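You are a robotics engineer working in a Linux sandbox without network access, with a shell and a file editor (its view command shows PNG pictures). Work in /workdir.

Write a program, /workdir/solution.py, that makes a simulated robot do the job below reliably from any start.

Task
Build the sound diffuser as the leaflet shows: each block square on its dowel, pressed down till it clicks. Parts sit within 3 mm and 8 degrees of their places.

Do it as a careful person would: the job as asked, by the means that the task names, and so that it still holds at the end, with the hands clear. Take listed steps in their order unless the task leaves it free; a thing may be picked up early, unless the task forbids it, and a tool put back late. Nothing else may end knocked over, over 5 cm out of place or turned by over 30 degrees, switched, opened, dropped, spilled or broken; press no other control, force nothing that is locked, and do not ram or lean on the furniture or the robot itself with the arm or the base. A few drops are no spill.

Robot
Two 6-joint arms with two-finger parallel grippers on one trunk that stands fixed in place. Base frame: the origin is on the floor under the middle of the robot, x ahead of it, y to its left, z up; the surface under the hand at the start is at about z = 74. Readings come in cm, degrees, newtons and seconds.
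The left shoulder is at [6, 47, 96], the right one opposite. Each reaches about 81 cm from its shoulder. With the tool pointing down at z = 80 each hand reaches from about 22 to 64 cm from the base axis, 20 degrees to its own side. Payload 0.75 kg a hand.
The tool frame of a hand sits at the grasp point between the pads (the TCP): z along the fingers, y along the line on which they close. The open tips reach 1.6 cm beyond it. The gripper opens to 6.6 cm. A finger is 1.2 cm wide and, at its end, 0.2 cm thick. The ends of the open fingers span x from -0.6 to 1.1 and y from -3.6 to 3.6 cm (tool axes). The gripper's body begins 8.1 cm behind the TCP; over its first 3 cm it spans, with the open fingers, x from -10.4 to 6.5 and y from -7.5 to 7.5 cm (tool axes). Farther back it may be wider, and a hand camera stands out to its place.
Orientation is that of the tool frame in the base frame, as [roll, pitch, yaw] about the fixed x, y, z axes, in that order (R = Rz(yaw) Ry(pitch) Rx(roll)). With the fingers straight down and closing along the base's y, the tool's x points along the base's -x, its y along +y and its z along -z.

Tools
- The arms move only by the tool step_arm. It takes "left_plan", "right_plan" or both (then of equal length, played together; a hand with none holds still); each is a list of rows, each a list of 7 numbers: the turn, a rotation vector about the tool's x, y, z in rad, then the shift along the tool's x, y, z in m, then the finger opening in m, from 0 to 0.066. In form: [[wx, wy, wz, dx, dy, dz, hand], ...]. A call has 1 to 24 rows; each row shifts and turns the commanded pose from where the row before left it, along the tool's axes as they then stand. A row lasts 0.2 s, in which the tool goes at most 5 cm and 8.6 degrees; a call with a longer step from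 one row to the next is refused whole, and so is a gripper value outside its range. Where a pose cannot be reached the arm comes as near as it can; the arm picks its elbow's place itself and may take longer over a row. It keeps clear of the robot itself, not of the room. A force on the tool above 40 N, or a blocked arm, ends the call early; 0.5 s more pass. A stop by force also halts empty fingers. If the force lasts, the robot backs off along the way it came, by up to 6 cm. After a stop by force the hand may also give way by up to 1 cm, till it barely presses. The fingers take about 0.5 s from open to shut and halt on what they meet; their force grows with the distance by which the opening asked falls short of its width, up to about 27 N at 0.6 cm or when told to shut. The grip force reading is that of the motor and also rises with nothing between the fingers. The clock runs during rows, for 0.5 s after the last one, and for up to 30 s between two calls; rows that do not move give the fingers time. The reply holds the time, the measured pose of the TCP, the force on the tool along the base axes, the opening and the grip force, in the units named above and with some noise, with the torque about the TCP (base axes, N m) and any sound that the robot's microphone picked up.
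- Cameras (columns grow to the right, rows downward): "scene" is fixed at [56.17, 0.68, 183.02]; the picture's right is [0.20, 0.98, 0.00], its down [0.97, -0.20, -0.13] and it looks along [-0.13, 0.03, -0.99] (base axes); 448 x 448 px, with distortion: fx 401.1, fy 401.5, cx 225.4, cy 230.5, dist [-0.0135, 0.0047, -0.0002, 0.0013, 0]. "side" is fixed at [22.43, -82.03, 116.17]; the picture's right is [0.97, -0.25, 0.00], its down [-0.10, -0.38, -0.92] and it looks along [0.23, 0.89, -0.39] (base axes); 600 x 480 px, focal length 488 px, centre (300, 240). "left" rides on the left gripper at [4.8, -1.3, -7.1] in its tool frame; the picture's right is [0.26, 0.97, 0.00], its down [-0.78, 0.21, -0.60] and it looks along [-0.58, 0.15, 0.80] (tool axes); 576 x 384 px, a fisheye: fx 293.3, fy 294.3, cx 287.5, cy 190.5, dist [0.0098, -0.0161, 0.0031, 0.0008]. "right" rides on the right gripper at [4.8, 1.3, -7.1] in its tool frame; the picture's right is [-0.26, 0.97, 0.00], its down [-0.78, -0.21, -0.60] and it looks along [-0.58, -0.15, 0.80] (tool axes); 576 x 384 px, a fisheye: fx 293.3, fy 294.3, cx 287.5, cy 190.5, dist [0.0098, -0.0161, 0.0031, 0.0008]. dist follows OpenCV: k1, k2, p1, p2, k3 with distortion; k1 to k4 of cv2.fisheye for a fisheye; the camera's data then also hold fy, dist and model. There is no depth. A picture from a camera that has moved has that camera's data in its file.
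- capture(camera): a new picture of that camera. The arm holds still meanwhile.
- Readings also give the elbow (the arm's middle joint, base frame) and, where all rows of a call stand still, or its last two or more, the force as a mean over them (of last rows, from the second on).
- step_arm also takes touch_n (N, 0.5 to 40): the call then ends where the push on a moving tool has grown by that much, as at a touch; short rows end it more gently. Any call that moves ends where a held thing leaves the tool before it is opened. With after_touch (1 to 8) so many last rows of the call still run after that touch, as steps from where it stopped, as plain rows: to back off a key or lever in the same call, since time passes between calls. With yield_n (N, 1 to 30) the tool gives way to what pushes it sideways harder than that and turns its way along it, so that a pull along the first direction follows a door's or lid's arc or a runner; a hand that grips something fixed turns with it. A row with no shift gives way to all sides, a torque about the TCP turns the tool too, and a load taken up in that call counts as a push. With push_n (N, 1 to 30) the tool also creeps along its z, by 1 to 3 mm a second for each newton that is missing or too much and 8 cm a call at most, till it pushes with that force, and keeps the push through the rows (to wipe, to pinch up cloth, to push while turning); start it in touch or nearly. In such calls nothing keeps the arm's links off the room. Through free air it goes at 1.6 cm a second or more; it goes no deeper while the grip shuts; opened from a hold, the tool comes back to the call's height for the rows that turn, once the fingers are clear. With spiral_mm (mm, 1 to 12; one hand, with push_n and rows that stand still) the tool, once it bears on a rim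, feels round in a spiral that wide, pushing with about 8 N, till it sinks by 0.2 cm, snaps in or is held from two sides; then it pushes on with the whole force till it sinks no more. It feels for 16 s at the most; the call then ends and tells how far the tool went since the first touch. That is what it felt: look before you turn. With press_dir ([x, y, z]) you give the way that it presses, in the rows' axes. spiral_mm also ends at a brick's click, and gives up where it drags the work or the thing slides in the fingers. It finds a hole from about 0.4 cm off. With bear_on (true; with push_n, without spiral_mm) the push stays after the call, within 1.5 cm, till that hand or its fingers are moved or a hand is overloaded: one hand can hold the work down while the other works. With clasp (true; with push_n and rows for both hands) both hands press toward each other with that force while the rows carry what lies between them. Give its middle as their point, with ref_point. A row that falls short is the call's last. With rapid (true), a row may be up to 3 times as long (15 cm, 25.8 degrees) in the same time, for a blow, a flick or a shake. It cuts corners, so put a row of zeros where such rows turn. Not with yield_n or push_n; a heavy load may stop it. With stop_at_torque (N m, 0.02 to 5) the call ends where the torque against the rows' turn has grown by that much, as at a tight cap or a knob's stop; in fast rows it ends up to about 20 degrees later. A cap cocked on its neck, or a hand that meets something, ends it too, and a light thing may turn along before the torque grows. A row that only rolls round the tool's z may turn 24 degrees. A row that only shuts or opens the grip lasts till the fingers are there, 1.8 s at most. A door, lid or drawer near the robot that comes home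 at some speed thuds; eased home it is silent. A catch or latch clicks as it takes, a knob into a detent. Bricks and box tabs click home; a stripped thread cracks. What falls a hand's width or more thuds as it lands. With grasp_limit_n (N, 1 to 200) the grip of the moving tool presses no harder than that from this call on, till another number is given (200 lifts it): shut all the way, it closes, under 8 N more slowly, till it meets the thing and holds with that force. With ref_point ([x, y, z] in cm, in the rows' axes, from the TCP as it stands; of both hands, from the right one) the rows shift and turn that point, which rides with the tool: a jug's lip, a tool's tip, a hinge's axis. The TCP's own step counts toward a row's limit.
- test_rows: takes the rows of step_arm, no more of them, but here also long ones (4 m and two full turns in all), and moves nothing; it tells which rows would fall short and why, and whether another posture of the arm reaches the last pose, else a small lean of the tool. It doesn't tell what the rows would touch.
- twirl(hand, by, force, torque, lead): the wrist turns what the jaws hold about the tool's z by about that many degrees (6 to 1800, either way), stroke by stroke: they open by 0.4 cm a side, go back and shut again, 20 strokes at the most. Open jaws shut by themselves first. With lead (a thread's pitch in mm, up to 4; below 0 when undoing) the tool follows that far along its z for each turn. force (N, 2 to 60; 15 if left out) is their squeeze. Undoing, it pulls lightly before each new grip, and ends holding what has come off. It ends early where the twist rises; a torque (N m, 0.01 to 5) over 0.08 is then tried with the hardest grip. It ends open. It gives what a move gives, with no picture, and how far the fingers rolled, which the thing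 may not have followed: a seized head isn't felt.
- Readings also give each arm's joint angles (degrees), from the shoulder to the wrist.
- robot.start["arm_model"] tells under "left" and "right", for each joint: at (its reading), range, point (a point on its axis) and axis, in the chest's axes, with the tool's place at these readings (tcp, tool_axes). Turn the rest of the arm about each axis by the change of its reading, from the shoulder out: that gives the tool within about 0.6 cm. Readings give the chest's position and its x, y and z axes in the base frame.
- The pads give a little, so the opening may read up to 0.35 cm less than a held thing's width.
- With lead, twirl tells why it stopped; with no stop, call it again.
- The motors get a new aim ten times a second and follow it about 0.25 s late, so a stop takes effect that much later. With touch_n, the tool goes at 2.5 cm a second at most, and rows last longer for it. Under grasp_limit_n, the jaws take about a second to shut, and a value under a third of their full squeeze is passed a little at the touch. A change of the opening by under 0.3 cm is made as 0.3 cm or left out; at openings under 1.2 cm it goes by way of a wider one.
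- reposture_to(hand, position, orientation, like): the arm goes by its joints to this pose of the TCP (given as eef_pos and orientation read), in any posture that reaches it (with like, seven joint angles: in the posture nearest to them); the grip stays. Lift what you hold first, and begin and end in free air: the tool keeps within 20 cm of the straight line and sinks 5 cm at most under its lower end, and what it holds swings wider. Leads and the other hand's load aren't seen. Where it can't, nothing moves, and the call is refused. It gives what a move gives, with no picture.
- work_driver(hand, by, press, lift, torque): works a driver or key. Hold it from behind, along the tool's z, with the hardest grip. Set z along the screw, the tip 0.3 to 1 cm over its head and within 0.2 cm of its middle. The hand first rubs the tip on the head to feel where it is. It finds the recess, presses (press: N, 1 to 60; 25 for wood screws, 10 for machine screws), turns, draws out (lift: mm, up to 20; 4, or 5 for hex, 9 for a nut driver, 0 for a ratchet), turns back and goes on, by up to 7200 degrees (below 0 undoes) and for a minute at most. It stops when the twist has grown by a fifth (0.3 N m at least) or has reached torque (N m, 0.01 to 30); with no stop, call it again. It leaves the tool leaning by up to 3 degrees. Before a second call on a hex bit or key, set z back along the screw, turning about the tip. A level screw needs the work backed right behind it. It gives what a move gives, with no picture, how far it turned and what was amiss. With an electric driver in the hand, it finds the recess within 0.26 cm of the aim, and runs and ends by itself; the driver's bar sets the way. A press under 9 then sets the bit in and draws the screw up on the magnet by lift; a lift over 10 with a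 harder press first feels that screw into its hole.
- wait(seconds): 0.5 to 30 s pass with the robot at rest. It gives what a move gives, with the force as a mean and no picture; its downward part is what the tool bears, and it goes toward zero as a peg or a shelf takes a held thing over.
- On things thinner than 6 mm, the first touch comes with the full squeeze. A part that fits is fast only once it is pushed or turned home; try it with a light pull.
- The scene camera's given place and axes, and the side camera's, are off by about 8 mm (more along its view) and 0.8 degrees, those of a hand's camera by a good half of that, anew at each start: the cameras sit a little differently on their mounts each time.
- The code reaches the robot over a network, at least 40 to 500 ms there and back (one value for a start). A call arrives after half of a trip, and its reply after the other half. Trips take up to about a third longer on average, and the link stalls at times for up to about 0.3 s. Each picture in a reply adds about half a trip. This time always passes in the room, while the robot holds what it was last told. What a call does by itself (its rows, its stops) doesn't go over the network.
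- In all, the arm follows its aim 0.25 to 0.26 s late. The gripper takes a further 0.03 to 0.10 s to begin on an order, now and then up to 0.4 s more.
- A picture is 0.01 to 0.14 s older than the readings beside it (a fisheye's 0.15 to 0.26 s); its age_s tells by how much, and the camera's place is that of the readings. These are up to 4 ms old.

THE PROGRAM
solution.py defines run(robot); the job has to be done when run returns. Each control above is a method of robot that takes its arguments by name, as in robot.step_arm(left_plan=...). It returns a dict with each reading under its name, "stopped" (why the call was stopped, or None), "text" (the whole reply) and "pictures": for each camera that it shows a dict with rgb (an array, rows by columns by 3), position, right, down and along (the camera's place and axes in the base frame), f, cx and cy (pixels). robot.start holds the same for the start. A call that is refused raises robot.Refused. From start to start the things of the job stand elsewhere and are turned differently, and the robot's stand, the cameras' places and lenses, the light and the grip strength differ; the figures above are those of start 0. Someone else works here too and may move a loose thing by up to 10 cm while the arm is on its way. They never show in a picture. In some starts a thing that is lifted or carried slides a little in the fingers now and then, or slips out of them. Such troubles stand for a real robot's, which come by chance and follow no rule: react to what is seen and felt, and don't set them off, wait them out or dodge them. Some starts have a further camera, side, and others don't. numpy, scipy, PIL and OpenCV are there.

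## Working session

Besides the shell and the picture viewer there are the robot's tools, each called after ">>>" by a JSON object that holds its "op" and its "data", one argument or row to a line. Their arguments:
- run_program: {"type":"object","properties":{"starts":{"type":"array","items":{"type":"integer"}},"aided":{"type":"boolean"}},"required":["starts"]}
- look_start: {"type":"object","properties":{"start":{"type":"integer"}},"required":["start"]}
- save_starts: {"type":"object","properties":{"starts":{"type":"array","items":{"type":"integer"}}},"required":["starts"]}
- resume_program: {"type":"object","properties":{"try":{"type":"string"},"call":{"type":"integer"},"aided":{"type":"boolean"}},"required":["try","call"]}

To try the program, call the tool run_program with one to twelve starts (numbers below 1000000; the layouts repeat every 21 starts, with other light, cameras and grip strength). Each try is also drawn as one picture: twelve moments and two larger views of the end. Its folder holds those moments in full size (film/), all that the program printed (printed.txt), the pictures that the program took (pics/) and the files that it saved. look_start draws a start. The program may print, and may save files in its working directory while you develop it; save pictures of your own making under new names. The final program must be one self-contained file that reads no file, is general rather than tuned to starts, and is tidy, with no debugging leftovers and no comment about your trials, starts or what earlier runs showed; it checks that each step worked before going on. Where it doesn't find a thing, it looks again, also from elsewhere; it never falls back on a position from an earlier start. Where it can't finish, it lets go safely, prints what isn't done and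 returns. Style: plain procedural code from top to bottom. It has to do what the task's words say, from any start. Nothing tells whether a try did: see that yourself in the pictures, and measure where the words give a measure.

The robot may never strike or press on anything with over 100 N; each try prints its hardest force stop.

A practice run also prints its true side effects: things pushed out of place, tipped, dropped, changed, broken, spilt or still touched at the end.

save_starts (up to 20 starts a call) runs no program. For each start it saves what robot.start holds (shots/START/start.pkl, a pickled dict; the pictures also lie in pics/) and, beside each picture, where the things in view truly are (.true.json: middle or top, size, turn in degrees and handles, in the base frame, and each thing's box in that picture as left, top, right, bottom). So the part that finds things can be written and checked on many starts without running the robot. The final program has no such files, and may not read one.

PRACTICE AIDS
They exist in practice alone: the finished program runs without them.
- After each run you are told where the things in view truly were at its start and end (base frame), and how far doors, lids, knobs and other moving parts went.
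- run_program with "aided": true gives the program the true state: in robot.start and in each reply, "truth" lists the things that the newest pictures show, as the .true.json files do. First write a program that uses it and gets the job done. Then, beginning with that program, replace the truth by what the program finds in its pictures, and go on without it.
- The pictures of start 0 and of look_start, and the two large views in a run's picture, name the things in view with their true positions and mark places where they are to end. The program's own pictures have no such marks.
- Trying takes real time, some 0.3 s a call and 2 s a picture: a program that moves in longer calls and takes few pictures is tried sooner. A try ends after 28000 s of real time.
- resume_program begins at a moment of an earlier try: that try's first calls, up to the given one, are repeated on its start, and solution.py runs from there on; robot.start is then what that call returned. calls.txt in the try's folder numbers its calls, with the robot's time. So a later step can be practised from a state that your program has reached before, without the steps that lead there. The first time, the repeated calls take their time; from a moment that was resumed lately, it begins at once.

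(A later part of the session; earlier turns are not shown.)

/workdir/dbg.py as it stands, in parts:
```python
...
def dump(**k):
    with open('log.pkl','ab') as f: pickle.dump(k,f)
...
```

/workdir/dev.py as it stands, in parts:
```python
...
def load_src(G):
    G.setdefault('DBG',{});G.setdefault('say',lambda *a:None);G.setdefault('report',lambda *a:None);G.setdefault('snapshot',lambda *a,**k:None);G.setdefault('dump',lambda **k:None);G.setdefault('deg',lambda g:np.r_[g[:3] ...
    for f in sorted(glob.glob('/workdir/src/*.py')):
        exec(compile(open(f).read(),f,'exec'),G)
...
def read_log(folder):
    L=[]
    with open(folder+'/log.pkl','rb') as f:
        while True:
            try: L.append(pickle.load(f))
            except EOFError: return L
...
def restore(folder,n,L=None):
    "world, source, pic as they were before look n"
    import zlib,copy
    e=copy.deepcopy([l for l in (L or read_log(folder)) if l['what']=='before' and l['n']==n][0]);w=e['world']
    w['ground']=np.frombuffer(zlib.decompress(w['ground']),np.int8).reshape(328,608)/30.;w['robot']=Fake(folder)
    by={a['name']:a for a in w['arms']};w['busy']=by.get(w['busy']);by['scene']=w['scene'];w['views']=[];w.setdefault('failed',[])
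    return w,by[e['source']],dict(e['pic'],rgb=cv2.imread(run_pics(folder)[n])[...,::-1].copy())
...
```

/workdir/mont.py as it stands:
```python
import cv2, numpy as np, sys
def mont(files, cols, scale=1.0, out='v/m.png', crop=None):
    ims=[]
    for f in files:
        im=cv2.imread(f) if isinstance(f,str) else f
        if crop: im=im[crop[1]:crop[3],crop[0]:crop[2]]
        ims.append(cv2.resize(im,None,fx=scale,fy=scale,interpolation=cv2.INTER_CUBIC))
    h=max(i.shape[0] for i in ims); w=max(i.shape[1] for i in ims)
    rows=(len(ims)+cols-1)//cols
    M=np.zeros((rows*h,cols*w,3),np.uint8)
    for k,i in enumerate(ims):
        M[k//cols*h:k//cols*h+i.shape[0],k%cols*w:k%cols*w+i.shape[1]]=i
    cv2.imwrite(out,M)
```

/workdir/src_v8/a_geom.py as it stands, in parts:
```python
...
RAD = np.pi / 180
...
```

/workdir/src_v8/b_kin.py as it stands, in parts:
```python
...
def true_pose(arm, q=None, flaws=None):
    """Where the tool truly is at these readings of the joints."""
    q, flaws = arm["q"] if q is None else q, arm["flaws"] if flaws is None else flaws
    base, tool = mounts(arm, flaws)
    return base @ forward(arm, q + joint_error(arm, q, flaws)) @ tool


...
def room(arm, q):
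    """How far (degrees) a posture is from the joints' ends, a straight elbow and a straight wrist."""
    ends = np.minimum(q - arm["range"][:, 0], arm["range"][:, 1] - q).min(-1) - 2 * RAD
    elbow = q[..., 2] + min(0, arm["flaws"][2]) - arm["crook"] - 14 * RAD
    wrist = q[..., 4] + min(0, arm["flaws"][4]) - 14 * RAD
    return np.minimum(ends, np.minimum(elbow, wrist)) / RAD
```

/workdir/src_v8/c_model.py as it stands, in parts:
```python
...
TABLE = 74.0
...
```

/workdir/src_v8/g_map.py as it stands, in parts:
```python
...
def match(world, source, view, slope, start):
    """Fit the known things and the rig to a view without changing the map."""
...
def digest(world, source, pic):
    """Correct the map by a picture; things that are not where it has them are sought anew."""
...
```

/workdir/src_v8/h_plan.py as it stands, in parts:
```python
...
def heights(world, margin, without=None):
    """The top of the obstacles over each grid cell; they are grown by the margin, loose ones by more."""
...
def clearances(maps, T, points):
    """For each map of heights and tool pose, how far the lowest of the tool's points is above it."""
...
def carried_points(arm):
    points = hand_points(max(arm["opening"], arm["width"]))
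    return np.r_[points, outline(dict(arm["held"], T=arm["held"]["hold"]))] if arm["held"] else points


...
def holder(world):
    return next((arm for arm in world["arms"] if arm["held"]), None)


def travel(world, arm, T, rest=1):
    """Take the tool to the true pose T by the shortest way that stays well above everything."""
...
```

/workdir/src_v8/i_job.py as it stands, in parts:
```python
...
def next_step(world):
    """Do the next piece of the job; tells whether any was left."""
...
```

```bash
cd /workdir; cat src/c_model.py src/g_map.py
```

```text
# ---------------------------------------------------------------- the things of the job

SIDE = 4.0
LENGTH = {"cream": 2.5, "orange": 5.0, "teal": 7.5, "brown": 10.0}
BOARD_SIDE, BOARD_THICK, PITCH = 19.0, 1.2, 4.2
DOWEL_RADIUS, DOWEL_HEIGHT = 0.38, 1.3

# The height of the work top, and stretches of it (x from, x to, y from, y to): where things are sought, where its
# own grey shows, and where blocks may be set down.
TABLE = 74.0
SEARCHED, BARE_TOP, SET_DOWN = (21, 83, -66, 66), (27, 61, -24, 48), (31, 61, -42, 42)

# The leaflet's view from above, hangers at the top; its steps go from the lowest blocks to the tallest.
PLAN = (("teal", "cream", "brown", "orange"),
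        ("orange", "brown", None, "teal"),
        ("brown", "orange", "teal", "cream"),
        ("cream", "teal", "cream", "orange"))
CELLS = [(r, c) for r in range(4) for c in range(4) if PLAN[r][c]]

# The leaflet leans on its stand; its seven figures: across, up, half width, half height.
LEAFLET_HALF, LEAFLET_LEAN = np.array([0.1, 21.2, 15.1]), 30 * RAD
FIGURES = ((15.3, 18.8, 3.8, 3.3), (5.2, 18.8, 3.8, 3.3), (-4.9, 18.8, 3.8, 3.3), (-15.1, 18.4, 3.6, 3.3),
           (15.2, 5.3, 3.6, 3.3), (2.5, 6.7, 4.8, 4.5), (-12.6, 5.8, 4.6, 4.5))

QUARTERS = frames(rz(np.arange(4) * np.pi / 2), np.zeros(3))
RIDGES = np.array([(i, i + d) for d in (1, 2, 4) for i in range(8) if not i & d])

# One finger as two convex pieces: tool x, distance outward from its pad, tool z.
FINGER = (np.array([[0.85, 0, 1.6], [-0.05, 0, 1.6], [0.85, 0.25, 1.6], [2.1, 0.55, -3.3], [2.1, 2.4, -3.3],
                    [-1.5, 0.5, -5.3], [-1.5, 2.5, -5.3], [2.1, 2.6, -5.3]]),
          np.array([[2.1, 0.55, -3.3], [2.1, 2.6, -3.3], [3.0, 0.65, -4.0], [3.0, 2.7, -4.0], [3.2, 0.7, -4.9],
                    [3.2, 2.8, -4.9], [2.4, 0.7, -7.0], [2.4, 3.5, -7.0], [-1.5, 0.5, -5.3], [-1.7, 0.5, -7.5],
                    [-1.7, 3.5, -7.5]]))
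KNUCKLE = np.array([[-2.1, 0.6, -3.2], [-2.1, 2.5, -3.2], [-2.3, 0.6, -5.0], [-2.3, 2.7, -5.0]])
TIP, PAD = np.array([0.85, 0.05, 1.6]), np.array([0.35, 0, 0.8])

# Points on the rest of the hand: rail, camera, the bracket opposite it, and wrist.
HAND = np.array([[x, y, z] for x in (-2.6, 2.6) for y in np.linspace(-7.6, 7.6, 7) for z in (-8, -11.2)]
                + [[x, y, z] for x, z in ((3.6, -7.2), (5.6, -6.4), (6.7, -7.8), (6.7, -11), (-5, -8.3), (-7.6, -8.6),
                                          (-10.3, -9.5), (-11.2, -11.8), (-9, -13.5)) for y in (-2.8, 0, 2.8)]
                + [[4.6 * np.cos(a), 4.6 * np.sin(a), z] for a in np.arange(8) * np.pi / 4 for z in (-14, -18, -22)])


def within(P, stretch):
    return (P[..., 0] > stretch[0]) & (P[..., 0] < stretch[1]) & (P[..., 1] > stretch[2]) & (P[..., 1] < stretch[3])


def make_block(kind, T):
    """A block's frame sits at its middle, with z from its hole to its top."""
    return {"kind": kind, "T": T, "half": np.array([SIDE, SIDE, LENGTH[kind]]) / 2, "level": True}


def make_board(T):
    """The board's frame sits at the middle of its plate, with x toward the hangers."""
    return {"kind": "board", "T": T, "half": np.array([BOARD_SIDE, BOARD_SIDE, BOARD_THICK]) / 2, "level": True}


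def dowel_foot(cell):
    return np.array([(1.5 - cell[0]) * PITCH, (1.5 - cell[1]) * PITCH, BOARD_THICK / 2])


def seat_pose(board, cell, yaw=0.0):
    """Where a block's frame belongs when the block is home on this cell's dowel."""
    return board["T"] @ frame(rz(yaw), dowel_foot(cell) + EZ * LENGTH[PLAN[cell[0]][cell[1]]] / 2)


def resting(kind, posture):
    """A block's frame over the origin when it stands, lies or stands on its head."""
    height = SIDE / 2 if posture == "lies" else LENGTH[kind] / 2
    return frame(ry({"stands": 0.0, "lies": np.pi / 2, "inverted": np.pi}[posture]), EZ * (TABLE + height))


def on_leaflet(across, up):
    return frame(ry(LEAFLET_LEAN), EZ * TABLE) @ frame(None, [0, across, up])


def corners(body):
    return apply(body["T"], CORNERS * body["half"])


def outline(body):
    """Points along all edges of a box."""
    ends, share = corners(body)[RIDGES], np.linspace(0, 1, 5)[:, None, None]
    return (ends[:, 0] * share + ends[:, 1] * (1 - share)).reshape(-1, 3)


def collides(body, others):
    """Whether a box reaches well into the table or into other boxes."""
    P = apply(body["T"], (np.indices((5, 5, 5)).reshape(3, -1).T / 2 - 1) * (body["half"] - 0.45))
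    return P[:, 2].min() < TABLE - 0.2 or any((abs(apply(inv(b["T"]), P)) < b["half"]).all(1).any() for b in others)


def named_like(T, old):
    """Of the eight frames that describe a block at T, the one nearest to the old one."""
    return max(np.r_[T @ QUARTERS, T @ frame(ry(np.pi)) @ QUARTERS], key=lambda U: (U * old)[:3, :3].sum())


def hand_points(opening):
    tip, rest = FINGER
    finger = np.r_[tip, rest[2:], KNUCKLE, tip[[0, 1, 2, 2]] * 0.75 + tip[[3, 5, 4, 6]] * 0.25,
                   tip[[0, 1, 2, 2]] * 0.45 + tip[[3, 5, 4, 6]] * 0.55]
    return np.r_[on_finger(finger, 1, opening), on_finger(finger, -1, opening), HAND]


def on_finger(points, side, opening):
    return (points + [0, opening / 2, 0]) * [1, side, 1]


def cast(origin, dirs, bodies):
    """Distance along each ray to the first body or the table, and that body's index (-1: none)."""
    with np.errstate(divide="ignore", invalid="ignore"):
        best = np.where(dirs[:, 2] < -1e-3, (TABLE - origin[2]) / dirs[:, 2], 1e4) + 0.3
        index = np.full(len(dirs), -1)
        for i, b in enumerate(bodies):
            R = b["T"][:3, :3]
            o, d = (origin - b["T"][:3, 3]) @ R, dirs @ R
            t1, t2 = (-b["half"] - o) / d, (b["half"] - o) / d
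            near, far = np.minimum(t1, t2).max(1), np.maximum(t1, t2).min(1)
            hit = (near < far) & (near > 0) & (near < best)
            best[hit], index[hit] = near[hit], i
    return np.where(index < 0, best - 0.3, best), index


# ---------------------------------------------------------------- the map (a Kalman filter)

GRID_STEP = 0.25
GRID = np.stack(np.meshgrid(np.arange(10, 92, GRID_STEP), np.arange(-76, 76, GRID_STEP), indexing="ij"), -1)


def make_world(robot):
    """A thing's state is "lost", "loose", "held" or "seated"; a lost one keeps the place where it was last."""
    arms = [take_arm(robot, hand) for hand in HANDS]
    things = [make_board(None)] + [make_block(PLAN[r][c], None) for r, c in CELLS]
    scene = {"name": "scene", "T": camera_pose(robot.start["pictures"]["scene"])}
    parts = [spread(0.9, 0.9)] + [np.diag(FLAWS ** 2)] * 2 + [np.zeros((6, 6))] * len(things)
    parts[0][:3, :3] += 6 * np.outer(scene["T"][:3, 2], scene["T"][:3, 2])
    first = 0
    for owner, part in zip([scene] + arms + things, parts):
        owner["slot"] = slice(first, first + len(part))
        first += len(part)
    for number, thing in enumerate(things):
        thing.update(number=number, state="lost", hole=0.0, cell=None, bare=np.zeros(4), sought=False, askew=False,
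                     home=False, pressed=0, sure=True)
    return {"robot": robot, "arms": arms, "scene": scene, "board": things[0], "things": things, "leaflet": None,
            "busy": None, "trying": [], "failed": [], "views": [], "cov": block_diag(*parts),
            "ground": np.zeros(GRID.shape[:2]), "trouble": None, "rng": np.random.default_rng(0)}


def known(world):
    return [thing for thing in world["things"] if thing["state"] in ("loose", "seated")]


def lost(world):
    return [thing for thing in world["things"] if thing["state"] == "lost"]


def on_board(world):
    return [world["board"]] + [thing for thing in world["things"] if thing["cell"]]


def put(world, thing, T, cov):
    """Enter a thing at a new place, about which nothing else tells."""
    thing["T"], thing["state"] = T, "seated" if thing["cell"] else "loose"
    world["cov"][thing["slot"]] = world["cov"][:, thing["slot"]] = 0
    world["cov"][thing["slot"], thing["slot"]] = cov


def stir(world, group, shift, turn):
    """Allow for these things having moved as one."""
    lever = np.zeros((len(world["cov"]), 6))
    for thing in group:
        lever[thing["slot"]] = carried(group[0], thing)
    world["cov"] += lever @ (on_level(shift, turn) if group[0]["level"] else spread(shift, turn)) @ lever.T


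def put_on_board(world, block, cell, T):
    board, cov = world["board"], world["cov"]
    block.update(cell=cell, level=True, sure=True)
    put(world, block, T, 0)
    cov[block["slot"]] = carried(board, block) @ cov[board["slot"]]
    cov[:, block["slot"]] = cov[:, board["slot"]] @ carried(board, block).T
    cov[block["slot"], block["slot"]] += on_level(0.05, 2)


def age_arm(world, arm):
    """Forget the part of the arm's error that held only near its earlier posture."""
    keep, rest = np.exp(-arm["way"] / (25 * RAD) - 0.03), slice(arm["slot"].stop - 6, arm["slot"].stop)
    world["cov"][rest] *= keep
    world["cov"][:, rest] *= keep
    world["cov"][rest, rest] += (1 - keep ** 2) * np.diag(FLAWS[30:] ** 2)
    world["cov"][arm["slot"], arm["slot"]] += np.diag(FLAWS ** 2) * 1e-4 * min(arm["way"], 1)
    arm["flaws"], arm["way"] = np.r_[arm["flaws"][:30], keep * arm["flaws"][30:]], 0.0


def arm_hulls(arm, q):
    """Groups of points whose hulls cover the arm."""
    elbow, wrist, T = links(arm, q + joint_error(arm, q, arm["flaws"]))
    return [np.r_[a + 4.5 * CORNERS, b + 4.5 * CORNERS] for a, b in ((arm["shoulder"], elbow), (elbow, wrist))] \
        + [apply(T, hand_points(WIDE_OPEN))]


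def steady_grey(source, pic, cam):
    """A camera's colour cast stays the same; only the brightness of the table changes a little."""
    source.setdefault("greys", []).append(table_tone(pic, cam))
    usual = np.median(source["greys"], 0)
    source["grey"] = usual  #dbg
    return usual + np.clip(source["greys"][-1] - usual, -0.2, 0.2) * [1, 0, 0]


def open_view(world, source, pic):
    """The view of a picture as the map expects it, and how its rig's pose depends on the filter's state."""
    if source["name"] == "scene":
        view = make_view(pic, source["T"], np.eye(4), steady_grey(source, pic, source["T"]))
        for arm in world["arms"]:
            for hull in arm_hulls(arm, arm["q"]):
                hide(view, hull, 7)
        return view, np.eye(6)
    note_pose(source, camera_pose(pic) @ inv(source["nominal_mount"]))
    age_arm(world, source)
    rig = true_pose(source)
    grey = steady_grey(source, pic, rig @ source["mount"])
    slope = [gap(rig, true_pose(source, None, source["flaws"] + d)) / 1e-5 for d in 1e-5 * np.eye(len(FLAWS))]
    return make_view(pic, rig, source["mount"], grey, source["width"]), np.array(slope).T


def scenery(world):
    return [world["leaflet"]] if world["leaflet"] else []


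def match(world, source, view, slope, start):
    """Fit the known things and the rig to a view without changing the map."""
    things = known(world)
    A = np.zeros((6 + 6 * len(things), len(world["cov"])))
    A[:6, source["slot"]] = slope
    for k, thing in enumerate(things):
        A[6 + 6 * k:12 + 6 * k, thing["slot"]] = np.eye(6)
    prior = A @ world["cov"] @ A.T + block_diag(spread(0.01, 0.03), *[spread(0.015, 0.1)] * len(things))
    view, model = dict(view), [dict(thing) for thing in things] + scenery(world)
    if not things:
        return {"view": view, "model": model, "wrong": [], "right": [], "vague": [], "sharp": []}
    if start is None and np.trace(prior[:3, :3]) + 600 * np.trace(prior[3:6, 3:6]) > 0.4 and source["name"] != "scene":
        start = rough_rig(view, model, 1.5 * prior[:6, :6])
    reaches = (4, 3, 2, 2) if source["name"] == "scene" else (12, 8, 5, 3, 2, 2)
    pull, told, edges = fit(view, model, list(range(len(things))), prior, reaches, start)
    own, other = colour_tally(view, model, index_map(view, model)).T
    stray, few = (15, 3) if source["name"] == "scene" else (50, 5)
    sought, found = edges.T
    wrong = (other > 0.25 * own + stray) & (found < 0.85 * sought + 3) | (found < 0.4 * sought - few)
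    right = ~wrong & (own > 12) & (found > 0.5 * sought + 1)
    view['tally'] = (things, edges, own, other)  #dbg
    vague = ~wrong & (found < 0.75 * sought - 2)
    sharp = (sought > 30) & (found > 0.8 * sought)
    result = {"view": view, "model": model, "A": A, "prior": prior, "pull": pull, "told": told}
    for name, verdict in (("wrong", wrong), ("right", right), ("vague", vague), ("sharp", sharp)):
        result[name] = [thing["number"] for thing, holds in zip(things, verdict) if holds]
    return result


def commit(world, result):
    """Take a match into the map."""
    gain, told = world["cov"] @ result["A"].T, result["told"]
    change = gain @ result["pull"]
    cov = world["cov"] - gain @ np.linalg.solve(np.eye(len(told)) + told @ result["prior"], told) @ gain.T
    world["cov"] = (cov + cov.T) / 2
    for arm in world["arms"]:
        arm["flaws"] = arm["flaws"] + change[arm["slot"]]
    for thing in [world["scene"]] + world["things"]:
        if thing["T"] is not None:
            thing["T"] = nudged(thing["T"], change[thing["slot"]])


def find_lost(world, view, model):
    """Enter those lost things that the view shows; tells whether there were any."""
    board, near, any_found = world["board"], view["pic"].get("model") == "fisheye", False
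    if board["state"] == "lost":
        group = on_board(world)
        T = find_board(view, model, group)
        if T is not None:
            offsets = [np.eye(4)] + [inv(board["T"]) @ block["T"] for block in group[1:]]
            board["bare"] = board["bare"] * (len(group) > 1)
            for thing, offset in zip(group, offsets):
                put(world, thing, T @ offset, on_level(0.05, 2))
            stir(world, group, 2.5, 6)
            model, any_found = model + [dict(thing) for thing in group], True
    for kind in LENGTH:
        while True:
            missing = [thing for thing in lost(world) if thing["kind"] == kind and not thing["cell"]]
            moved = any(block["T"] is not None for block in missing)
            found = find_block(world["views"] + [view], model, kind, moved and near) if missing else None
            if found is None:
                break
            block = min(missing, key=lambda t: 30 if t["T"] is None else np.linalg.norm((t["T"] - found["T"])[:3, 3]))
            T = found["T"] if block["T"] is None else named_like(found["T"], block["T"])
            as_before = block["T"] is not None and (abs(gap(block["T"], T)) < [1.5, 1.5, 1.5, 0.5, 0.5, 0.5]).all()
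            block.update(hole=block["hole"] * as_before, level=found["level"], sure=block["T"] is None)
            put(world, block, T, on_level(2.5, 10) if block["level"] else spread(1.0, 8))
            model, any_found = model + [dict(block)], True
    return any_found


def read_details(world, source, result):
    """Gather what a fitted view tells about holes, the board's bare cell and free ground."""
    view, model, board = result["view"], result["model"], world["board"]
    for thing, fitted in zip(known(world), model):
        if thing["number"] not in result["right"] or thing["cell"]:
            continue
        if thing is board:
            board["bare"] = board["bare"] + dowel_evidence(view, model, fitted) * (len(on_board(world)) == 1)
            turns = int(board["bare"].argmax())
            board["T"], board["bare"] = board["T"] @ QUARTERS[turns], np.roll(board["bare"], -turns)
        elif source["name"] != "scene":
            thing["sure"] |= thing["number"] in result["sharp"]
            thing["hole"] = min(thing["hole"] + hole_evidence(view, model, fitted), 2.5)
            if thing["hole"] < 0:
                thing["T"], thing["hole"] = thing["T"] @ frame(ry(np.pi)), -thing["hole"]
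    uv = pixels(view, np.dstack([GRID, np.full(GRID.shape[:2], TABLE)])[::2, ::2])
    plain = (view["kinds"][..., 0] > 0.5) & (abs(view["light"] + 0.15) < 0.5)
    hidden = cv2.dilate(np.uint8(index_map(view, model) >= 0), np.ones((5, 5)))
    near = np.linalg.norm(GRID[::2, ::2] - eye_of(view)[:2], axis=-1) < 1.6 * (eye_of(view)[2] - TABLE)
    seen = in_sight(view, uv) & near & (sample(hidden, uv / view["step"]) == 0)
    vote = (seen * (2 * sample(np.float32(plain), uv) - 1.1)).repeat(2, 0).repeat(2, 1)
    world["ground"] = np.clip(world["ground"] + vote, -3, 3)
    for thing in known(world):
        cv2.fillConvexPoly(world["ground"], footprint(thing, 2.5), 3)


def footprint(body, margin):
    """The grid cells round a body as seen from above."""
    P = corners(dict(body, half=body["half"] + margin))
    return cv2.convexHull(np.int32(((P[:, :2] - GRID[0, 0]) / GRID_STEP).round()[:, ::-1]))


def held_guesses(world, view, block, hold):
    """Poses at which the held block may be, the likeliest first, with the edge search's reaches and the play between
    block and pads: as before, slid down, not quite flat on the pads, or slid and turned to cover its colour."""
    rig, reaches = view["rig"], (14, 10, 7, 4, 3, 2, 2)
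    yield rig @ hold, reaches[3:], 1
    for slide in (0, 0.7, 1.4, 2.1, 2.8):
        yield shifted(rig @ hold, -slide * rig[:3, :3] @ (rig[2, :3] * [1, 0, 1])), reaches, 1
    yield rig @ hold, reaches, 5
    kinds, behind = coarse(view, view["kinds"]), kind_numbers(known(world))[index_map(view, known(world))]
    background = np.maximum(kinds[..., 0], np.take_along_axis(kinds, behind[..., None], 2)[..., 0])
    gain = own_colour(view, block["kind"]) - background
    pivot, offset = rig @ frame(None, PAD), frame(None, -PAD) @ hold
    part = (view, row_sums(view, gain), offset, block["half"])
    for turn in np.array([0, 12, -12, 24, -24, 36, -36, 48, -48]) * RAD:
        tries = world["rng"].normal(size=(300, 3)) * [1.5, 1.5, 0] + [0, 0, turn]
        yield best_cover([part], tries, np.array([0.4, 0.4, 0.02]),
                         lambda t: pivot @ frames(ry(t[:, 2]), t[:, [0, 2, 1]] * [1, 0, 1]))[0] @ offset, reaches, 4


def fit_held(world, arm, view):
    """Find how the held block sits in the fingers, and mask it; tells whether it is there."""
    block, rig = arm["held"], view["rig"]
    hold = block["hold"]
    if block["askew"]:
        hide(view, outline(dict(block, T=rig @ hold, half=block["half"] + 0.7)), 4)
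        view['held'] = (0, 0, 0, None)  #dbg
        return False
    across = hold[:3, np.abs(hold[1, :3]).argmax()]
    hold = frame(rot(np.cross(across * np.sign(across[1]), EY)) @ hold[:3, :3], hold[:3, 3] * [1, 0, 1])
    axes = block_diag(rig[:3, :3], rig[:3, :3])
    best, others = (0.5, None), [dict(thing) for thing in known(world)]
    for start, reaches, play in held_guesses(world, view, block, hold):
        prior = axes @ spread([0.25, 0.04 * play, 0.25], [0.6 * play, 3, 0.6 * play]) @ axes.T
        model = others + [dict(block, T=start)]
        sought, found = fit(view, model, [len(others)], block_diag(np.zeros((6, 6)), prior), reaches)[2][-1]
        own, other = colour_tally(view, model, index_map(view, model))[-1]
        change = np.linalg.norm(gap(rig @ hold, model[-1]["T"]).reshape(2, 3), axis=1)
        support = found / (sought + 6) - 0.3 * min(other / (own + 1), 1) - change @ [0.01, 0.15]
        say('        held %d/%d' % (found, sought), own, other, deg(gap(hold, inv(rig) @ model[-1]['T'])), '%.2f' % support)  #dbg
        if support > best[0]:
            best = (support + 0.03, inv(rig) @ model[-1]["T"])
            view['held'] = ((sought, found), own, other, view.get('edges'))  #dbg
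        if support > 0.81:
            break
    view.setdefault('held', ((sought, found), own, other, view.get('edges')))  #dbg
    if best[1] is not None:
        block["hold"] = best[1]
    hide(view, outline(dict(block, T=rig @ block["hold"])), 4)
    return best[1] is not None


def digest(world, source, pic):
    """Correct the map by a picture; things that are not where it has them are sought anew."""
    snapshot(world, source, pic)  #dbg
    view, slope = open_view(world, source, pic)
    if world["leaflet"] is None:
        world["leaflet"] = find_leaflet([view])
    if source.get("held"):
        source["held"]["seen"] = fit_held(world, source, view)
    for thing in known(world):
        stir(world, on_board(world) if thing is world["board"] else [thing], 0.015, 0.08)
    result = match(world, source, view, slope, None)
    group = {thing["number"] for thing in on_board(world)}
    if len(set(result["wrong"]) - group) > max(2, len(result["right"])) and source["name"] != "scene":
        say('      RIG DOUBT', len(result['wrong']), len(result['right']))  #dbg
        world["cov"][source["slot"], source["slot"]] += 0.3 * np.diag(FLAWS ** 2)
        result = match(world, source, view, slope, None)
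    gone, vague = set(result["wrong"]) - group, set(result["vague"]) - group
    if len(group & set(result["wrong"])) > len(group & set(result["right"])):
        gone |= group
    if source["name"] != "scene":
        gone |= {number for number in vague if not world["things"][number]["sure"]}
    if result['wrong']: say('      WRONG', [(t['kind'], t['cell'], t['T'][:3, 3], e, o, x) for t, e, o, x in zip(*result['view']['tally']) if t['number'] in result['wrong']])  #dbg
    for number in gone:
        world["things"][number].update(state="lost", sought=False)
        if world["things"][number]["sure"]:
            world["views"] = []
    for number in vague:
        stir(world, [world["things"][number]], 0.4, 8)
    if gone or vague:
        result = match(world, source, view, slope, None)
    if find_lost(world, result["view"], result["model"]):
        result = match(world, source, view, slope, result["view"]["rig"])
    if "pull" in result:
        commit(world, result)
    read_details(world, source, result)
    world["views"] = world["views"][-2:] + [result["view"]]
    report(world, source, result)  #dbg
    return result


def look(world, source):
    reply = world["robot"].capture(camera=source["name"])
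    DBG['truth'] = reply.get('truth')  #dbg
    return digest(world, source, reply["pictures"][source["name"]])
```

```bash
cd /workdir; python3 t60.py; head -c 1500 runs/026_start242/calls.txt; ls runs/026_start242 | head
```

```text
019_start203 brown row 10 from [53.96 15.92 79.23] stop(+lift) [49.42 13.64 90.33] found [59.42  8.94 76.  ] d [10.   -4.69]
019_start208 brown row 17 from [37.1  31.88 79.05] stop(+lift) [45.97 18.82 92.02] found [53.43 38.22 76.  ] d [ 7.46 19.4 ]
runs/022_start212 ?
022_start214 brown row 11 from [ 32.66 -17.78  77.87] stop(+lift) [36.11 -6.67 90.76] found [49.8  -9.57 76.  ] d [13.69 -2.9 ]
022_start216 orange row 11 from [34.21 25.87 79.29] stop(+lift) [42.31 16.87 87.48] found [48.23 19.84 76.  ] d [5.92 2.97]
runs/022_start219 ?
022_start221 teal row 6 from [31.78 -0.89 80.27] stop(+lift) [38.73  1.88 89.01] found [26.88 -3.32 76.  ] d [-11.85  -5.2 ]
022_start221 brown row 4 from [43.72 36.53 79.07] stop(+lift) [44.65 36.53 91.39] found [43.55 36.4  76.  ] d [-1.1  -0.13]
runs/022_start223 ?
025_start225 brown row 6 from [ 67.82 -19.16  77.83] stop(+lift) [ 56.58 -21.25  90.35] found [ 62.31 -19.63  76.  ] d [5.73 1.62]
025_start235 cream row 1 from [46.44  1.33 80.43] stop(+lift) [45.71  1.78 80.28] found [46.06  2.87 77.19] d [0.35 1.09]
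025_start235 brown row 2 from [58.1  28.8  79.12] stop(+lift) [58.03 28.83 82.48] found [58.65 28.71 76.  ] d [ 0.62 -0.12]
1 3.2 s step_arm
2 6.8 s step_arm
3 6.9 s capture
4 13.2 s step_arm
5 13.4 s capture
6 15.7 s step_arm
7 15.9 s capture
8 19.1 s step_arm
9 19.2 s capture
10 21.8 s step_arm
11 22.0 s capture
12 27.5 s step_arm
13 30.5 s step_arm
14 30.6 s capture
15 33.0 s step_arm
16 33.2 s capture
17 36.4 s step_arm
18 36.5 s capture
19 39.1 s step_arm
20 39.4 s capture
21 45.1 s step_arm
22 45.3 s capture
23 46.5 s capture
24 51.9 s step_arm
25 52.0 s capture
26 54.2 s step_arm
27 55.5 s step_arm
28 55.7 s capture
29 58.8 s step_arm
30 59.0 s capture
31 65.2 s step_arm
32 66.1 s step_arm
33 66.3 s capture
34 68.6 s step_arm
35 69.7 s step_arm
36 70.6 s step_arm
37 72.5 s step_arm
38 72.6 s capture
39 76.8 s step_arm
40 77.0 s capture
41 80.4 s step_arm
42 81.2 s step_arm
43 82.1 s step_arm
44 82.3 s capture
45 83.8 s step_arm
46 84.7 s step_arm
47 85.6 s step_arm
48 86.4 s step_arm
49 87.3 s step_arm
50 88.4 s step_arm
51 89.7 s step_arm
52 91.0 s step_arm
53 92.3 s step_arm
54 93.6 s step_arm
55 94.6 s step_arm
56 96.5 s step_arm
57 96.7 s capture
58 97.4 s capture
59 101.1 s step_arm
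60 101.3 s capture
61 103.3 s step_arm
62 104.4 s step_arm
63 105.3 s step_arm
64 107.2 s step_arm
65 107.4 s capture
66 110.5 s step_arm
67 110.7 s capture
68 112.7 s step_arm
69 113.8 s step_arm
70 114.7 s step_arm
71 115.5 s step_arm
72 115.7 s capture
73 117.3 s step_arm
74 117.5 s capture
75 119.0 s step_arm
76 119.9 s step_arm
77 120.8 s step_arm
78 121.7 s step_arm
79 122.7 s step_arm
80 124.0 s stepcalls.txt
film
film.png
pics
printed.txt
solution.py
```

```bash
cd /workdir
cat > t61.py <<'E'
# collect the carries of earlier runs
from dev import *
import sys,re,copy
load_src(globals())
out=[]
for F in sorted(glob.glob('runs/022_*')+glob.glob('runs/025_*')):
    L=read_log(F);B={l['n']:l for l in L if l['what']=='before'}
    for n in sorted(B):
        if n-1 not in B: continue
        w0,w1=B[n-1]['world'],B[n]['world']
        k=[j for j,a in enumerate(w0['arms']) if a['held'] and w1['arms'][j]['held']]
        if not k: continue
        a0,a1=w0['arms'][k[0]],w1['arms'][k[0]]
        p0,p1=true_pose(a0),true_pose(a1)
        if np.linalg.norm((p0-p1)[:2,3])<2 and np.abs(a0['q']-a1['q']).max()<.3: continue
        out.append(dict(F=F,n=n,k=k[0],entry=B[n],q0=a0['q'],sense0=a0['sense']))
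    print(F,len(out),flush=True)
pickle.dump(out,open('carries.pkl','wb'))
E
python3 t61.py | tail -3; ls -la carries.pkl
```

```text
runs/025_start233 462
runs/025_start234 484
runs/025_start235 506
-rw-r--r-- 1 agent agent 136360227 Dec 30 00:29 carries.pkl
```

```bash
cd /workdir; cat > t62.py <<'E'
# replan carries offline; report the chance that a block dropped on the way leaves the table
from dev import *
import sys,re,copy,zlib,time
from scipy.stats import norm
load_src(globals())
C=pickle.load(open('carries.pkl','rb'))
step=int(sys.argv[1]) if len(sys.argv)>1 else 3
GOT={}
def follow(arm,path,rest=0,learn=True): GOT['path']=np.array(path)
MSG=[]
say=lambda *a: MSG.append(a)
def world_of(c):
    e=copy.deepcopy(c['entry']);w=e['world']
    w['ground']=np.frombuffer(zlib.decompress(w['ground']),np.int8).reshape(328,608)/30.
    arm=w['arms'][c['k']];T=true_pose(arm);arm['q'],arm['sense']=c['q0'],c['sense0']
    return w,arm,T
R=[];t0=time.time()
for i,c in list(enumerate(C))[::step]:
    w,arm,T=world_of(c);MSG.clear()
    try: travel(w,arm,T)
    except Setback as e: print(i,c['F'],c['n'],e);continue
    P=np.array([true_pose(arm,q)@arm['held']['hold'] for q in np.r_[[arm['q']],GOT['path']]])
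    half=arm['held']['half'];low=P[:,2,3]-abs(P[:,2,:3])@half-TABLE
    v=np.diff(P[:,0,3],prepend=P[0,0,3])/0.2
    sig=1+0.4*low+0.35*half[2]*np.clip(low/3,0,1)
    p=norm.cdf(-(P[:,0,3]+0.25*v-26.5)/sig)
    tool=np.array([true_pose(arm,q) for q in GOT['path']])
    cl=[x.min() for x in clearances([heights(w,0.1),heights(w,1.0)],tool,carried_points(arm))]
    R.append([i,len(P),p.sum(),p.max(),P[0,0,3],P[-1,0,3],P[:,0,3].min(),low.max(),low.mean(),*cl,room(arm,GOT['path']).min()])
R=np.array(R);np.save(sys.argv[2] if len(sys.argv)>2 else '/tmp/R.npy',R)
print('n',len(R),'s/plan %.2f'%((time.time()-t0)/len(R)),'rows %.1f'%R[:,1].mean(),'P(off|slip) %.4f'%(R[:,2].sum()/R[:,1].sum()),'sum p %.3f'%R[:,2].mean(),'max low %.1f'%R[:,7].mean(),'mean low %.1f'%R[:,8].mean())
print('clear tight pct',np.percentile(R[:,9],[0,5,25,50]),'1cm',np.percentile(R[:,10],[0,5,25,50]),'room',np.percentile(R[:,11],[0,5,25]))
print('i rows sum max x0 x1 xmin lowmax lowmean');print(R[np.argsort(-R[:,2])[:14],:9])
E
python3 t62.py 2 /tmp/R0.npy
```

```text
n 253 s/plan 0.08 rows 21.9 P(off|slip) 0.0124 sum p 0.271 max low 9.3 mean low 6.6
clear tight pct [-0.06  1.64  2.13  2.51] 1cm [-3.49  0.74  1.83  2.15] room [-0.48  5.65 12.71]
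i rows sum max x0 x1 xmin lowmax lowmean
[[296.    26.     4.99   0.36  30.6   40.87  29.93  16.84  12.31]
 [372.    33.     4.3    0.23  29.63  32.9   29.63   6.65   4.71]
 [482.    31.     2.82   0.15  41.21  35.68  34.81  13.5   11.21]
 [168.    28.     2.12   0.16  48.68  31.98  31.98  13.88   8.26]
 [256.    18.     1.61   0.26  30.01  42.44  29.75  11.52   6.97]
 [410.    24.     1.41   0.15  39.25  37.81  37.81  22.02  15.12]
 [ 34.    28.     1.33   0.16  44.36  35.12  35.12  13.78  10.99]
 [ 66.    19.     1.22   0.16  29.24  32.27  29.24  10.63   6.33]
 [186.    22.     1.2    0.17  54.1   31.83  31.83  12.96   7.8 ]
 [422.    37.     1.18   0.21  38.75  32.05  32.05  11.74   8.32]
 [216.    19.     1.11   0.15  32.97  44.95  32.46   7.28   5.5 ]
 [258.    19.     1.1    0.13  31.96  35.88  31.96  14.61   8.88]
 [342.    29.     1.07   0.13  37.31  46.2   37.31  17.36  13.  ]
 [ 64.    19.     1.05   0.2   30.95  41.43  30.95   9.75   7.37]]
```

```bash
cd /workdir; cat > t63.py <<'E'
# natural slips: the path on which they happened, replanned from the snapshot
from dev import *
import sys,re
load_src(globals())
class Got(Exception): pass
def follow(arm,path,rest=0,learn=True): raise Got(arm,np.array(path))
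for F in sorted(glob.glob('runs/019_*')+glob.glob('runs/022_*')+glob.glob('runs/025_*')):
    lines=open(F+'/out.txt').read().split('\n')
    hits=[i for i,l in enumerate(lines) if 'left the tool' in l]
    if not hits: continue
    L=read_log(F);B={l['n']:l for l in L if l['what']=='before'}
    for i in hits:
        n=next(int(re.search(r'\[(\d+)\]',l).group(1)) for l in lines[i:] if re.match(r'\s+\[\d+\] ',l))
        row=int(re.search(r'row (\d+)',lines[i]).group(1))
        w0=B[n-1]['world']
        k=[j for j,a in enumerate(w0['arms']) if a['held']]
        if not k or 'travel' not in lines[i-1]+lines[i-2]: print(F,'no travel', lines[i-1][:80]);continue
        w,src,pic=restore(F,n-1,L)
        for a in w['arms']: a['robot']=w['robot']
        for t in w['things']: t.setdefault('sure',True)
        digest(w,src,pic);num=holder(w)['held']['number']
        try: next_step(w)
        except Got as g: arm,path=g.args
        P=np.array([true_pose(arm,q)@arm['held']['hold'] for q in path])
        end=next((B[m]['world']['things'][num]['T'][:3,3] for m in range(n+1,n+14) if m in B and B[m]['world']['things'][num]['state']!='lost'),None)
        stop=(true_pose(B[n]['world']['arms'][k[0]])@arm['held']['hold'])[:3,3]
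        print(F[5:],arm['held']['kind'],'row',row,'of',len(P),'stop',stop,'found',end)
        for r in range(max(row-5,0),min(row+1,len(P))): print('    ',r+1,P[r,:3,3],'low %.1f'%(P[r,2,3]-abs(P[r,2,:3])@arm['held']['half']-TABLE),'axis z %.2f'%P[r,2,2])
E
python3 t63.py
```

```text
Traceback (most recent call last):
  File "/workdir/t63.py", line 22, in <module>
    try: next_step(w)
         ~~~~~~~~~^^^
  File "/workdir/src/i_job.py", line 507, in next_step
    T, is_seat = choose_station(world, arm, cell, arm["held"]["fit_to_seat"] and cell == next_cell(world))
                                                  ~~~~~~~~~~~^^^^^^^^^^^^^^^
KeyError: 'fit_to_seat'
```

```bash
cd /workdir; sed -i "s/for t in w\['things'\]: t.setdefault('sure',True)/for t in w['things']: t.setdefault('sure',True);t.setdefault('fit_to_seat',True);t.setdefault('askew',False)/" t63.py; python3 t63.py
```

```text
019_start203 brown row 10 of 28 stop [49.28 13.59 90.33] found [59.42  8.94 76.  ]
     6 [50.04 13.21 85.57] low 8.7 axis z 0.05
     7 [49.16 12.75 86.21] low 9.1 axis z 0.08
     8 [48.29 12.33 86.83] low 9.5 axis z 0.11
     9 [47.43 11.96 87.42] low 9.9 axis z 0.15
     10 [46.59 11.62 88.  ] low 10.3 axis z 0.20
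     11 [45.77 11.31 88.55] low 10.6 axis z 0.25
019_start208 brown row 17 of 15 stop [45.97 18.83 91.93] found [53.43 38.22 76.  ]
     13 [45.98 20.08 92.4 ] low 13.1 axis z 0.99
     14 [45.85 18.85 92.97] low 13.9 axis z 1.00
     15 [45.76 18.51 93.1 ] low 14.1 axis z 1.00
runs/022_start212 no travel     grip miss [-1.2  1.4 -0.5  0.2  0.2 -0.2] [ 0.7 -0.1  2.2]
022_start214 brown row 11 of 28 stop [36.07 -6.74 90.84] found [49.8  -9.57 76.  ]
     7 [38.62 -9.94 87.26] low 9.9 axis z 0.14
     8 [39.56 -8.17 88.16] low 10.6 axis z 0.18
     9 [40.42 -6.34 89.03] low 11.2 axis z 0.23
     10 [41.2  -4.46 89.86] low 11.7 axis z 0.29
     11 [41.91 -2.54 90.66] low 12.3 axis z 0.34
     12 [42.56 -0.6  91.44] low 12.8 axis z 0.40
022_start216 orange row 11 of 16 stop [42.32 16.88 87.48] found [48.23 19.84 76.  ]
     7 [38.22 22.51 82.19] low 4.9 axis z 0.66
     8 [39.81 21.68 83.62] low 6.4 axis z 0.74
     9 [40.72 20.37 83.7 ] low 6.5 axis z 0.81
     10 [41.48 18.82 83.21] low 6.0 axis z 0.87
     11 [42.55 17.36 82.91] low 5.8 axis z 0.92
     12 [43.93 16.04 82.78] low 5.8 axis z 0.96
runs/022_start219 no travel     grip miss [-2.  -2.  -3.2 -0.2  0.5  0.1] [2.1 0.6 1.6]
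022_start221 teal row 6 of 9 stop [38.71  1.83 89.09] found [26.88 -3.32 76.  ]
     2 [33.11 -0.65 84.23] low 6.4 axis z 1.00
     3 [33.82 -0.29 86.87] low 9.0 axis z 1.00
     4 [35.35  0.35 88.37] low 10.5 axis z 1.00
     5 [37.88  1.3  88.62] low 10.8 axis z 1.00
     6 [40.35  2.39 88.87] low 11.0 axis z 1.00
     7 [42.75  3.62 89.11] low 11.3 axis z 1.00
022_start221 brown row 4 of 32 stop [44.79 36.46 88.55] found [43.55 36.4  76.  ]
     1 [44.17 36.5  77.62] low 1.6 axis z -0.01
     2 [44.66 36.39 80.46] low 4.4 axis z -0.02
     3 [44.91 36.34 83.32] low 7.2 axis z -0.02
     4 [44.91 36.34 86.19] low 10.1 axis z -0.02
     5 [44.66 36.41 89.06] low 13.0 axis z -0.01
runs/022_start223 no travel     grip miss [-0.  -2.1 -2.4 -0.1  0.2 -0.4] [-2.6 -1.6  1.6]
025_start225 brown row 6 of 13 stop [ 56.58 -21.25  90.35] found [ 62.31 -19.63  76.  ]
     2 [ 64.56 -19.56  80.75] low 4.4 axis z -0.06
     3 [ 62.38 -20.02  82.61] low 6.0 axis z -0.10
     4 [ 60.18 -20.64  84.39] low 7.6 axis z -0.14
     5 [ 57.94 -21.39  86.09] low 9.1 axis z -0.18
     6 [ 55.75 -21.06  86.29] low 9.2 axis z -0.18
     7 [ 53.54 -19.61  85.  ] low 8.1 axis z -0.15
runs/025_start235 no travel     hold change [-0.1  0.   0.2 -0.  -0.1 -0. ] True ((77.0, 75.0), 1454.0, 1.0)
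025_start235 brown row 2 of 37 stop [57.91 28.75 82.42] found [58.65 28.71 76.  ]
     1 [58.12 28.65 80.59] low 4.6 axis z 0.00
     2 [58.13 28.65 83.52] low 7.5 axis z 0.00
     3 [57.83 28.43 84.79] low 8.7 axis z 0.01
```

```bash
cd /workdir; sed -i 's/sig=1+0.4\*low+0.35\*half\[2\]\*np.clip(low\/3,0,1)/sig=0.7+0.7*np.maximum(low,0)/; s/P\[:,0,3\]+0.25\*v-26.5/P[:,0,3]+0.15*v-26.5/' t62.py; python3 t62.py 2 /tmp/R0.npy; python3 - <<'E'
import numpy as np
R=np.load('/tmp/R0.npy');np.set_printoptions(precision=2,suppress=True)
print('x0 pct',np.percentile(R[:,4],[0,5,10,25,50,75]),'x1',np.percentile(R[:,5],[0,5,10,25,50,75]))
lo=np.minimum(R[:,4],R[:,5])
for a,b in((0,33),(33,36),(36,40),(40,45),(45,99)):
    m=(lo>=a)&(lo<b);print(a,b,m.sum(),'share of hazard %.2f'%(R[m,2].sum()/R[:,2].sum()))
E
```

```text
n 253 s/plan 0.08 rows 21.9 P(off|slip) 0.0190 sum p 0.416 max low 9.3 mean low 6.6
clear tight pct [-0.06  1.64  2.13  2.51] 1cm [-3.49  0.74  1.83  2.15] room [-0.48  5.65 12.71]
i rows sum max x0 x1 xmin lowmax lowmean
[[296.    26.     6.1    0.39  30.6   40.87  29.93  16.84  12.31]
 [372.    33.     4.77   0.26  29.63  32.9   29.63   6.65   4.71]
 [482.    31.     3.89   0.2   41.21  35.68  34.81  13.5   11.21]
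 [410.    24.     2.44   0.22  39.25  37.81  37.81  22.02  15.12]
 [168.    28.     2.31   0.2   48.68  31.98  31.98  13.88   8.26]
 [422.    37.     2.08   0.24  38.75  32.05  32.05  11.74   8.32]
 [342.    29.     2.08   0.19  37.31  46.2   37.31  17.36  13.  ]
 [ 34.    28.     2.01   0.2   44.36  35.12  35.12  13.78  10.99]
 [ 64.    19.     1.92   0.27  30.95  41.43  30.95   9.75   7.37]
 [256.    18.     1.78   0.26  30.01  42.44  29.75  11.52   6.97]
 [ 66.    19.     1.75   0.17  29.24  32.27  29.24  10.63   6.33]
 [258.    19.     1.71   0.18  31.96  35.88  31.96  14.61   8.88]
 [ 10.    41.     1.65   0.15  59.02  32.13  32.13  11.59   7.04]
 [252.    16.     1.48   0.31  30.61  48.83  30.61  12.9    7.53]]
x0 pct [28.75 30.88 31.91 33.71 41.49 51.3 ] x1 [31.53 32.12 32.63 37.15 43.07 49.28]
0 33 79 share of hazard 0.61
33 36 50 share of hazard 0.17
36 40 38 share of hazard 0.13
40 45 46 share of hazard 0.08
45 99 40 share of hazard 0.02
```

```bash
cd /workdir; cat sub.py; python3 - <<'E'
from dev import *
load_src(globals())
C=pickle.load(open('carries.pkl','rb'))
print(C[0]['entry']['world']['arms'][0]['range']/RAD)
for i in (296,372,482,410,168,422,342,34): 
    c=C[i];a=c['entry']['world']['arms'][c['k']];print(i,c['F'],c['n'],a['name'],a['held']['kind'],c['q0']/RAD,a['q']/RAD,true_pose(a,c['q0'])[:3,3],true_pose(a)[:3,3])
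E
```

```text
def sub(path, old, new, count=1):
    path='/workdir/src/'+path
    s=open(path).read()
    assert s.count(old)>=1, (path, old[:60])
    assert count!=1 or s.count(old)==1, (path, 'many', old[:60])
    open(path,'w').write(s.replace(old,new))
def swap(path, first, nxt, new):
    "replace from the line starting with first up to (not including) nxt"
    path='/workdir/src/'+path
    s=open(path).read();a=s.index(first);b=s.index(nxt,a+1) if nxt else len(s)
    open(path,'w').write(s[:a]+new+s[b:])
[[-175.  175.]
 [-104.   70.]
 [   2.  178.]
 [-175.  175.]
 [-105.  126.]
 [-175.  175.]]
296 runs/025_start226 113 right teal [ 27.19  21.25 140.07 100.61  40.24  23.16] [ 65.21  32.15  81.94 -52.49  54.01  84.54] [ 30.23 -21.53  79.6 ] [40.62 -2.35 92.11]
372 runs/025_start230 62 left orange [ 37.28  12.39 131.63   0.31  34.63 136.23] [ 51.84  30.87  98.79  -1.73  50.44 -71.96] [29.64 28.73 79.83] [32.88 13.16 79.66]
482 runs/025_start234 186 left brown [ 27.92  22.46 134.33 138.26  28.59  21.94] [ 49.94  21.76  90.43  41.03  37.12 -55.25] [39.22 21.68 79.69] [35.61 -1.62 95.8 ]
410 runs/025_start231 181 left brown [  71.25   58.8    59.25  -49.08   35.37 -107.55] [ 38.9   15.9   95.03  49.08  51.76 -79.91] [ 35.15 -13.03  78.1 ] [37.73  6.59 98.64]
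168 runs/022_start220 149 right brown [  50.9    34.38  101.58  -54.84   21.27 -101.17] [ 79.36  48.56  70.19 -67.01  49.39  98.24] [ 44.12 -10.84  79.54] [31.71  9.98 85.56]
422 runs/025_start232 84 left orange [  -1.28   45.98   90.55   30.28   89.92 -151.83] [ 60.98  43.89  68.25  22.79  41.33 135.64] [40.24 37.73 79.54] [32.1  -9.59 85.29]
342 runs/025_start228 173 left brown [ 66.66  42.61  91.02 -73.53  17.59 -86.13] [ 18.71  18.28  95.1   51.93  61.44 -91.22] [34.66 -5.31 78.97] [46.24 18.63 96.83]
34 runs/022_start213 186 left brown [ 55.22  30.32 115.03 -75.68  42.1  -51.32] [ 72.64  43.17  55.28 -43.22  83.48  92.28] [40.53 17.61 79.85] [34.89 -2.56 94.85]
```

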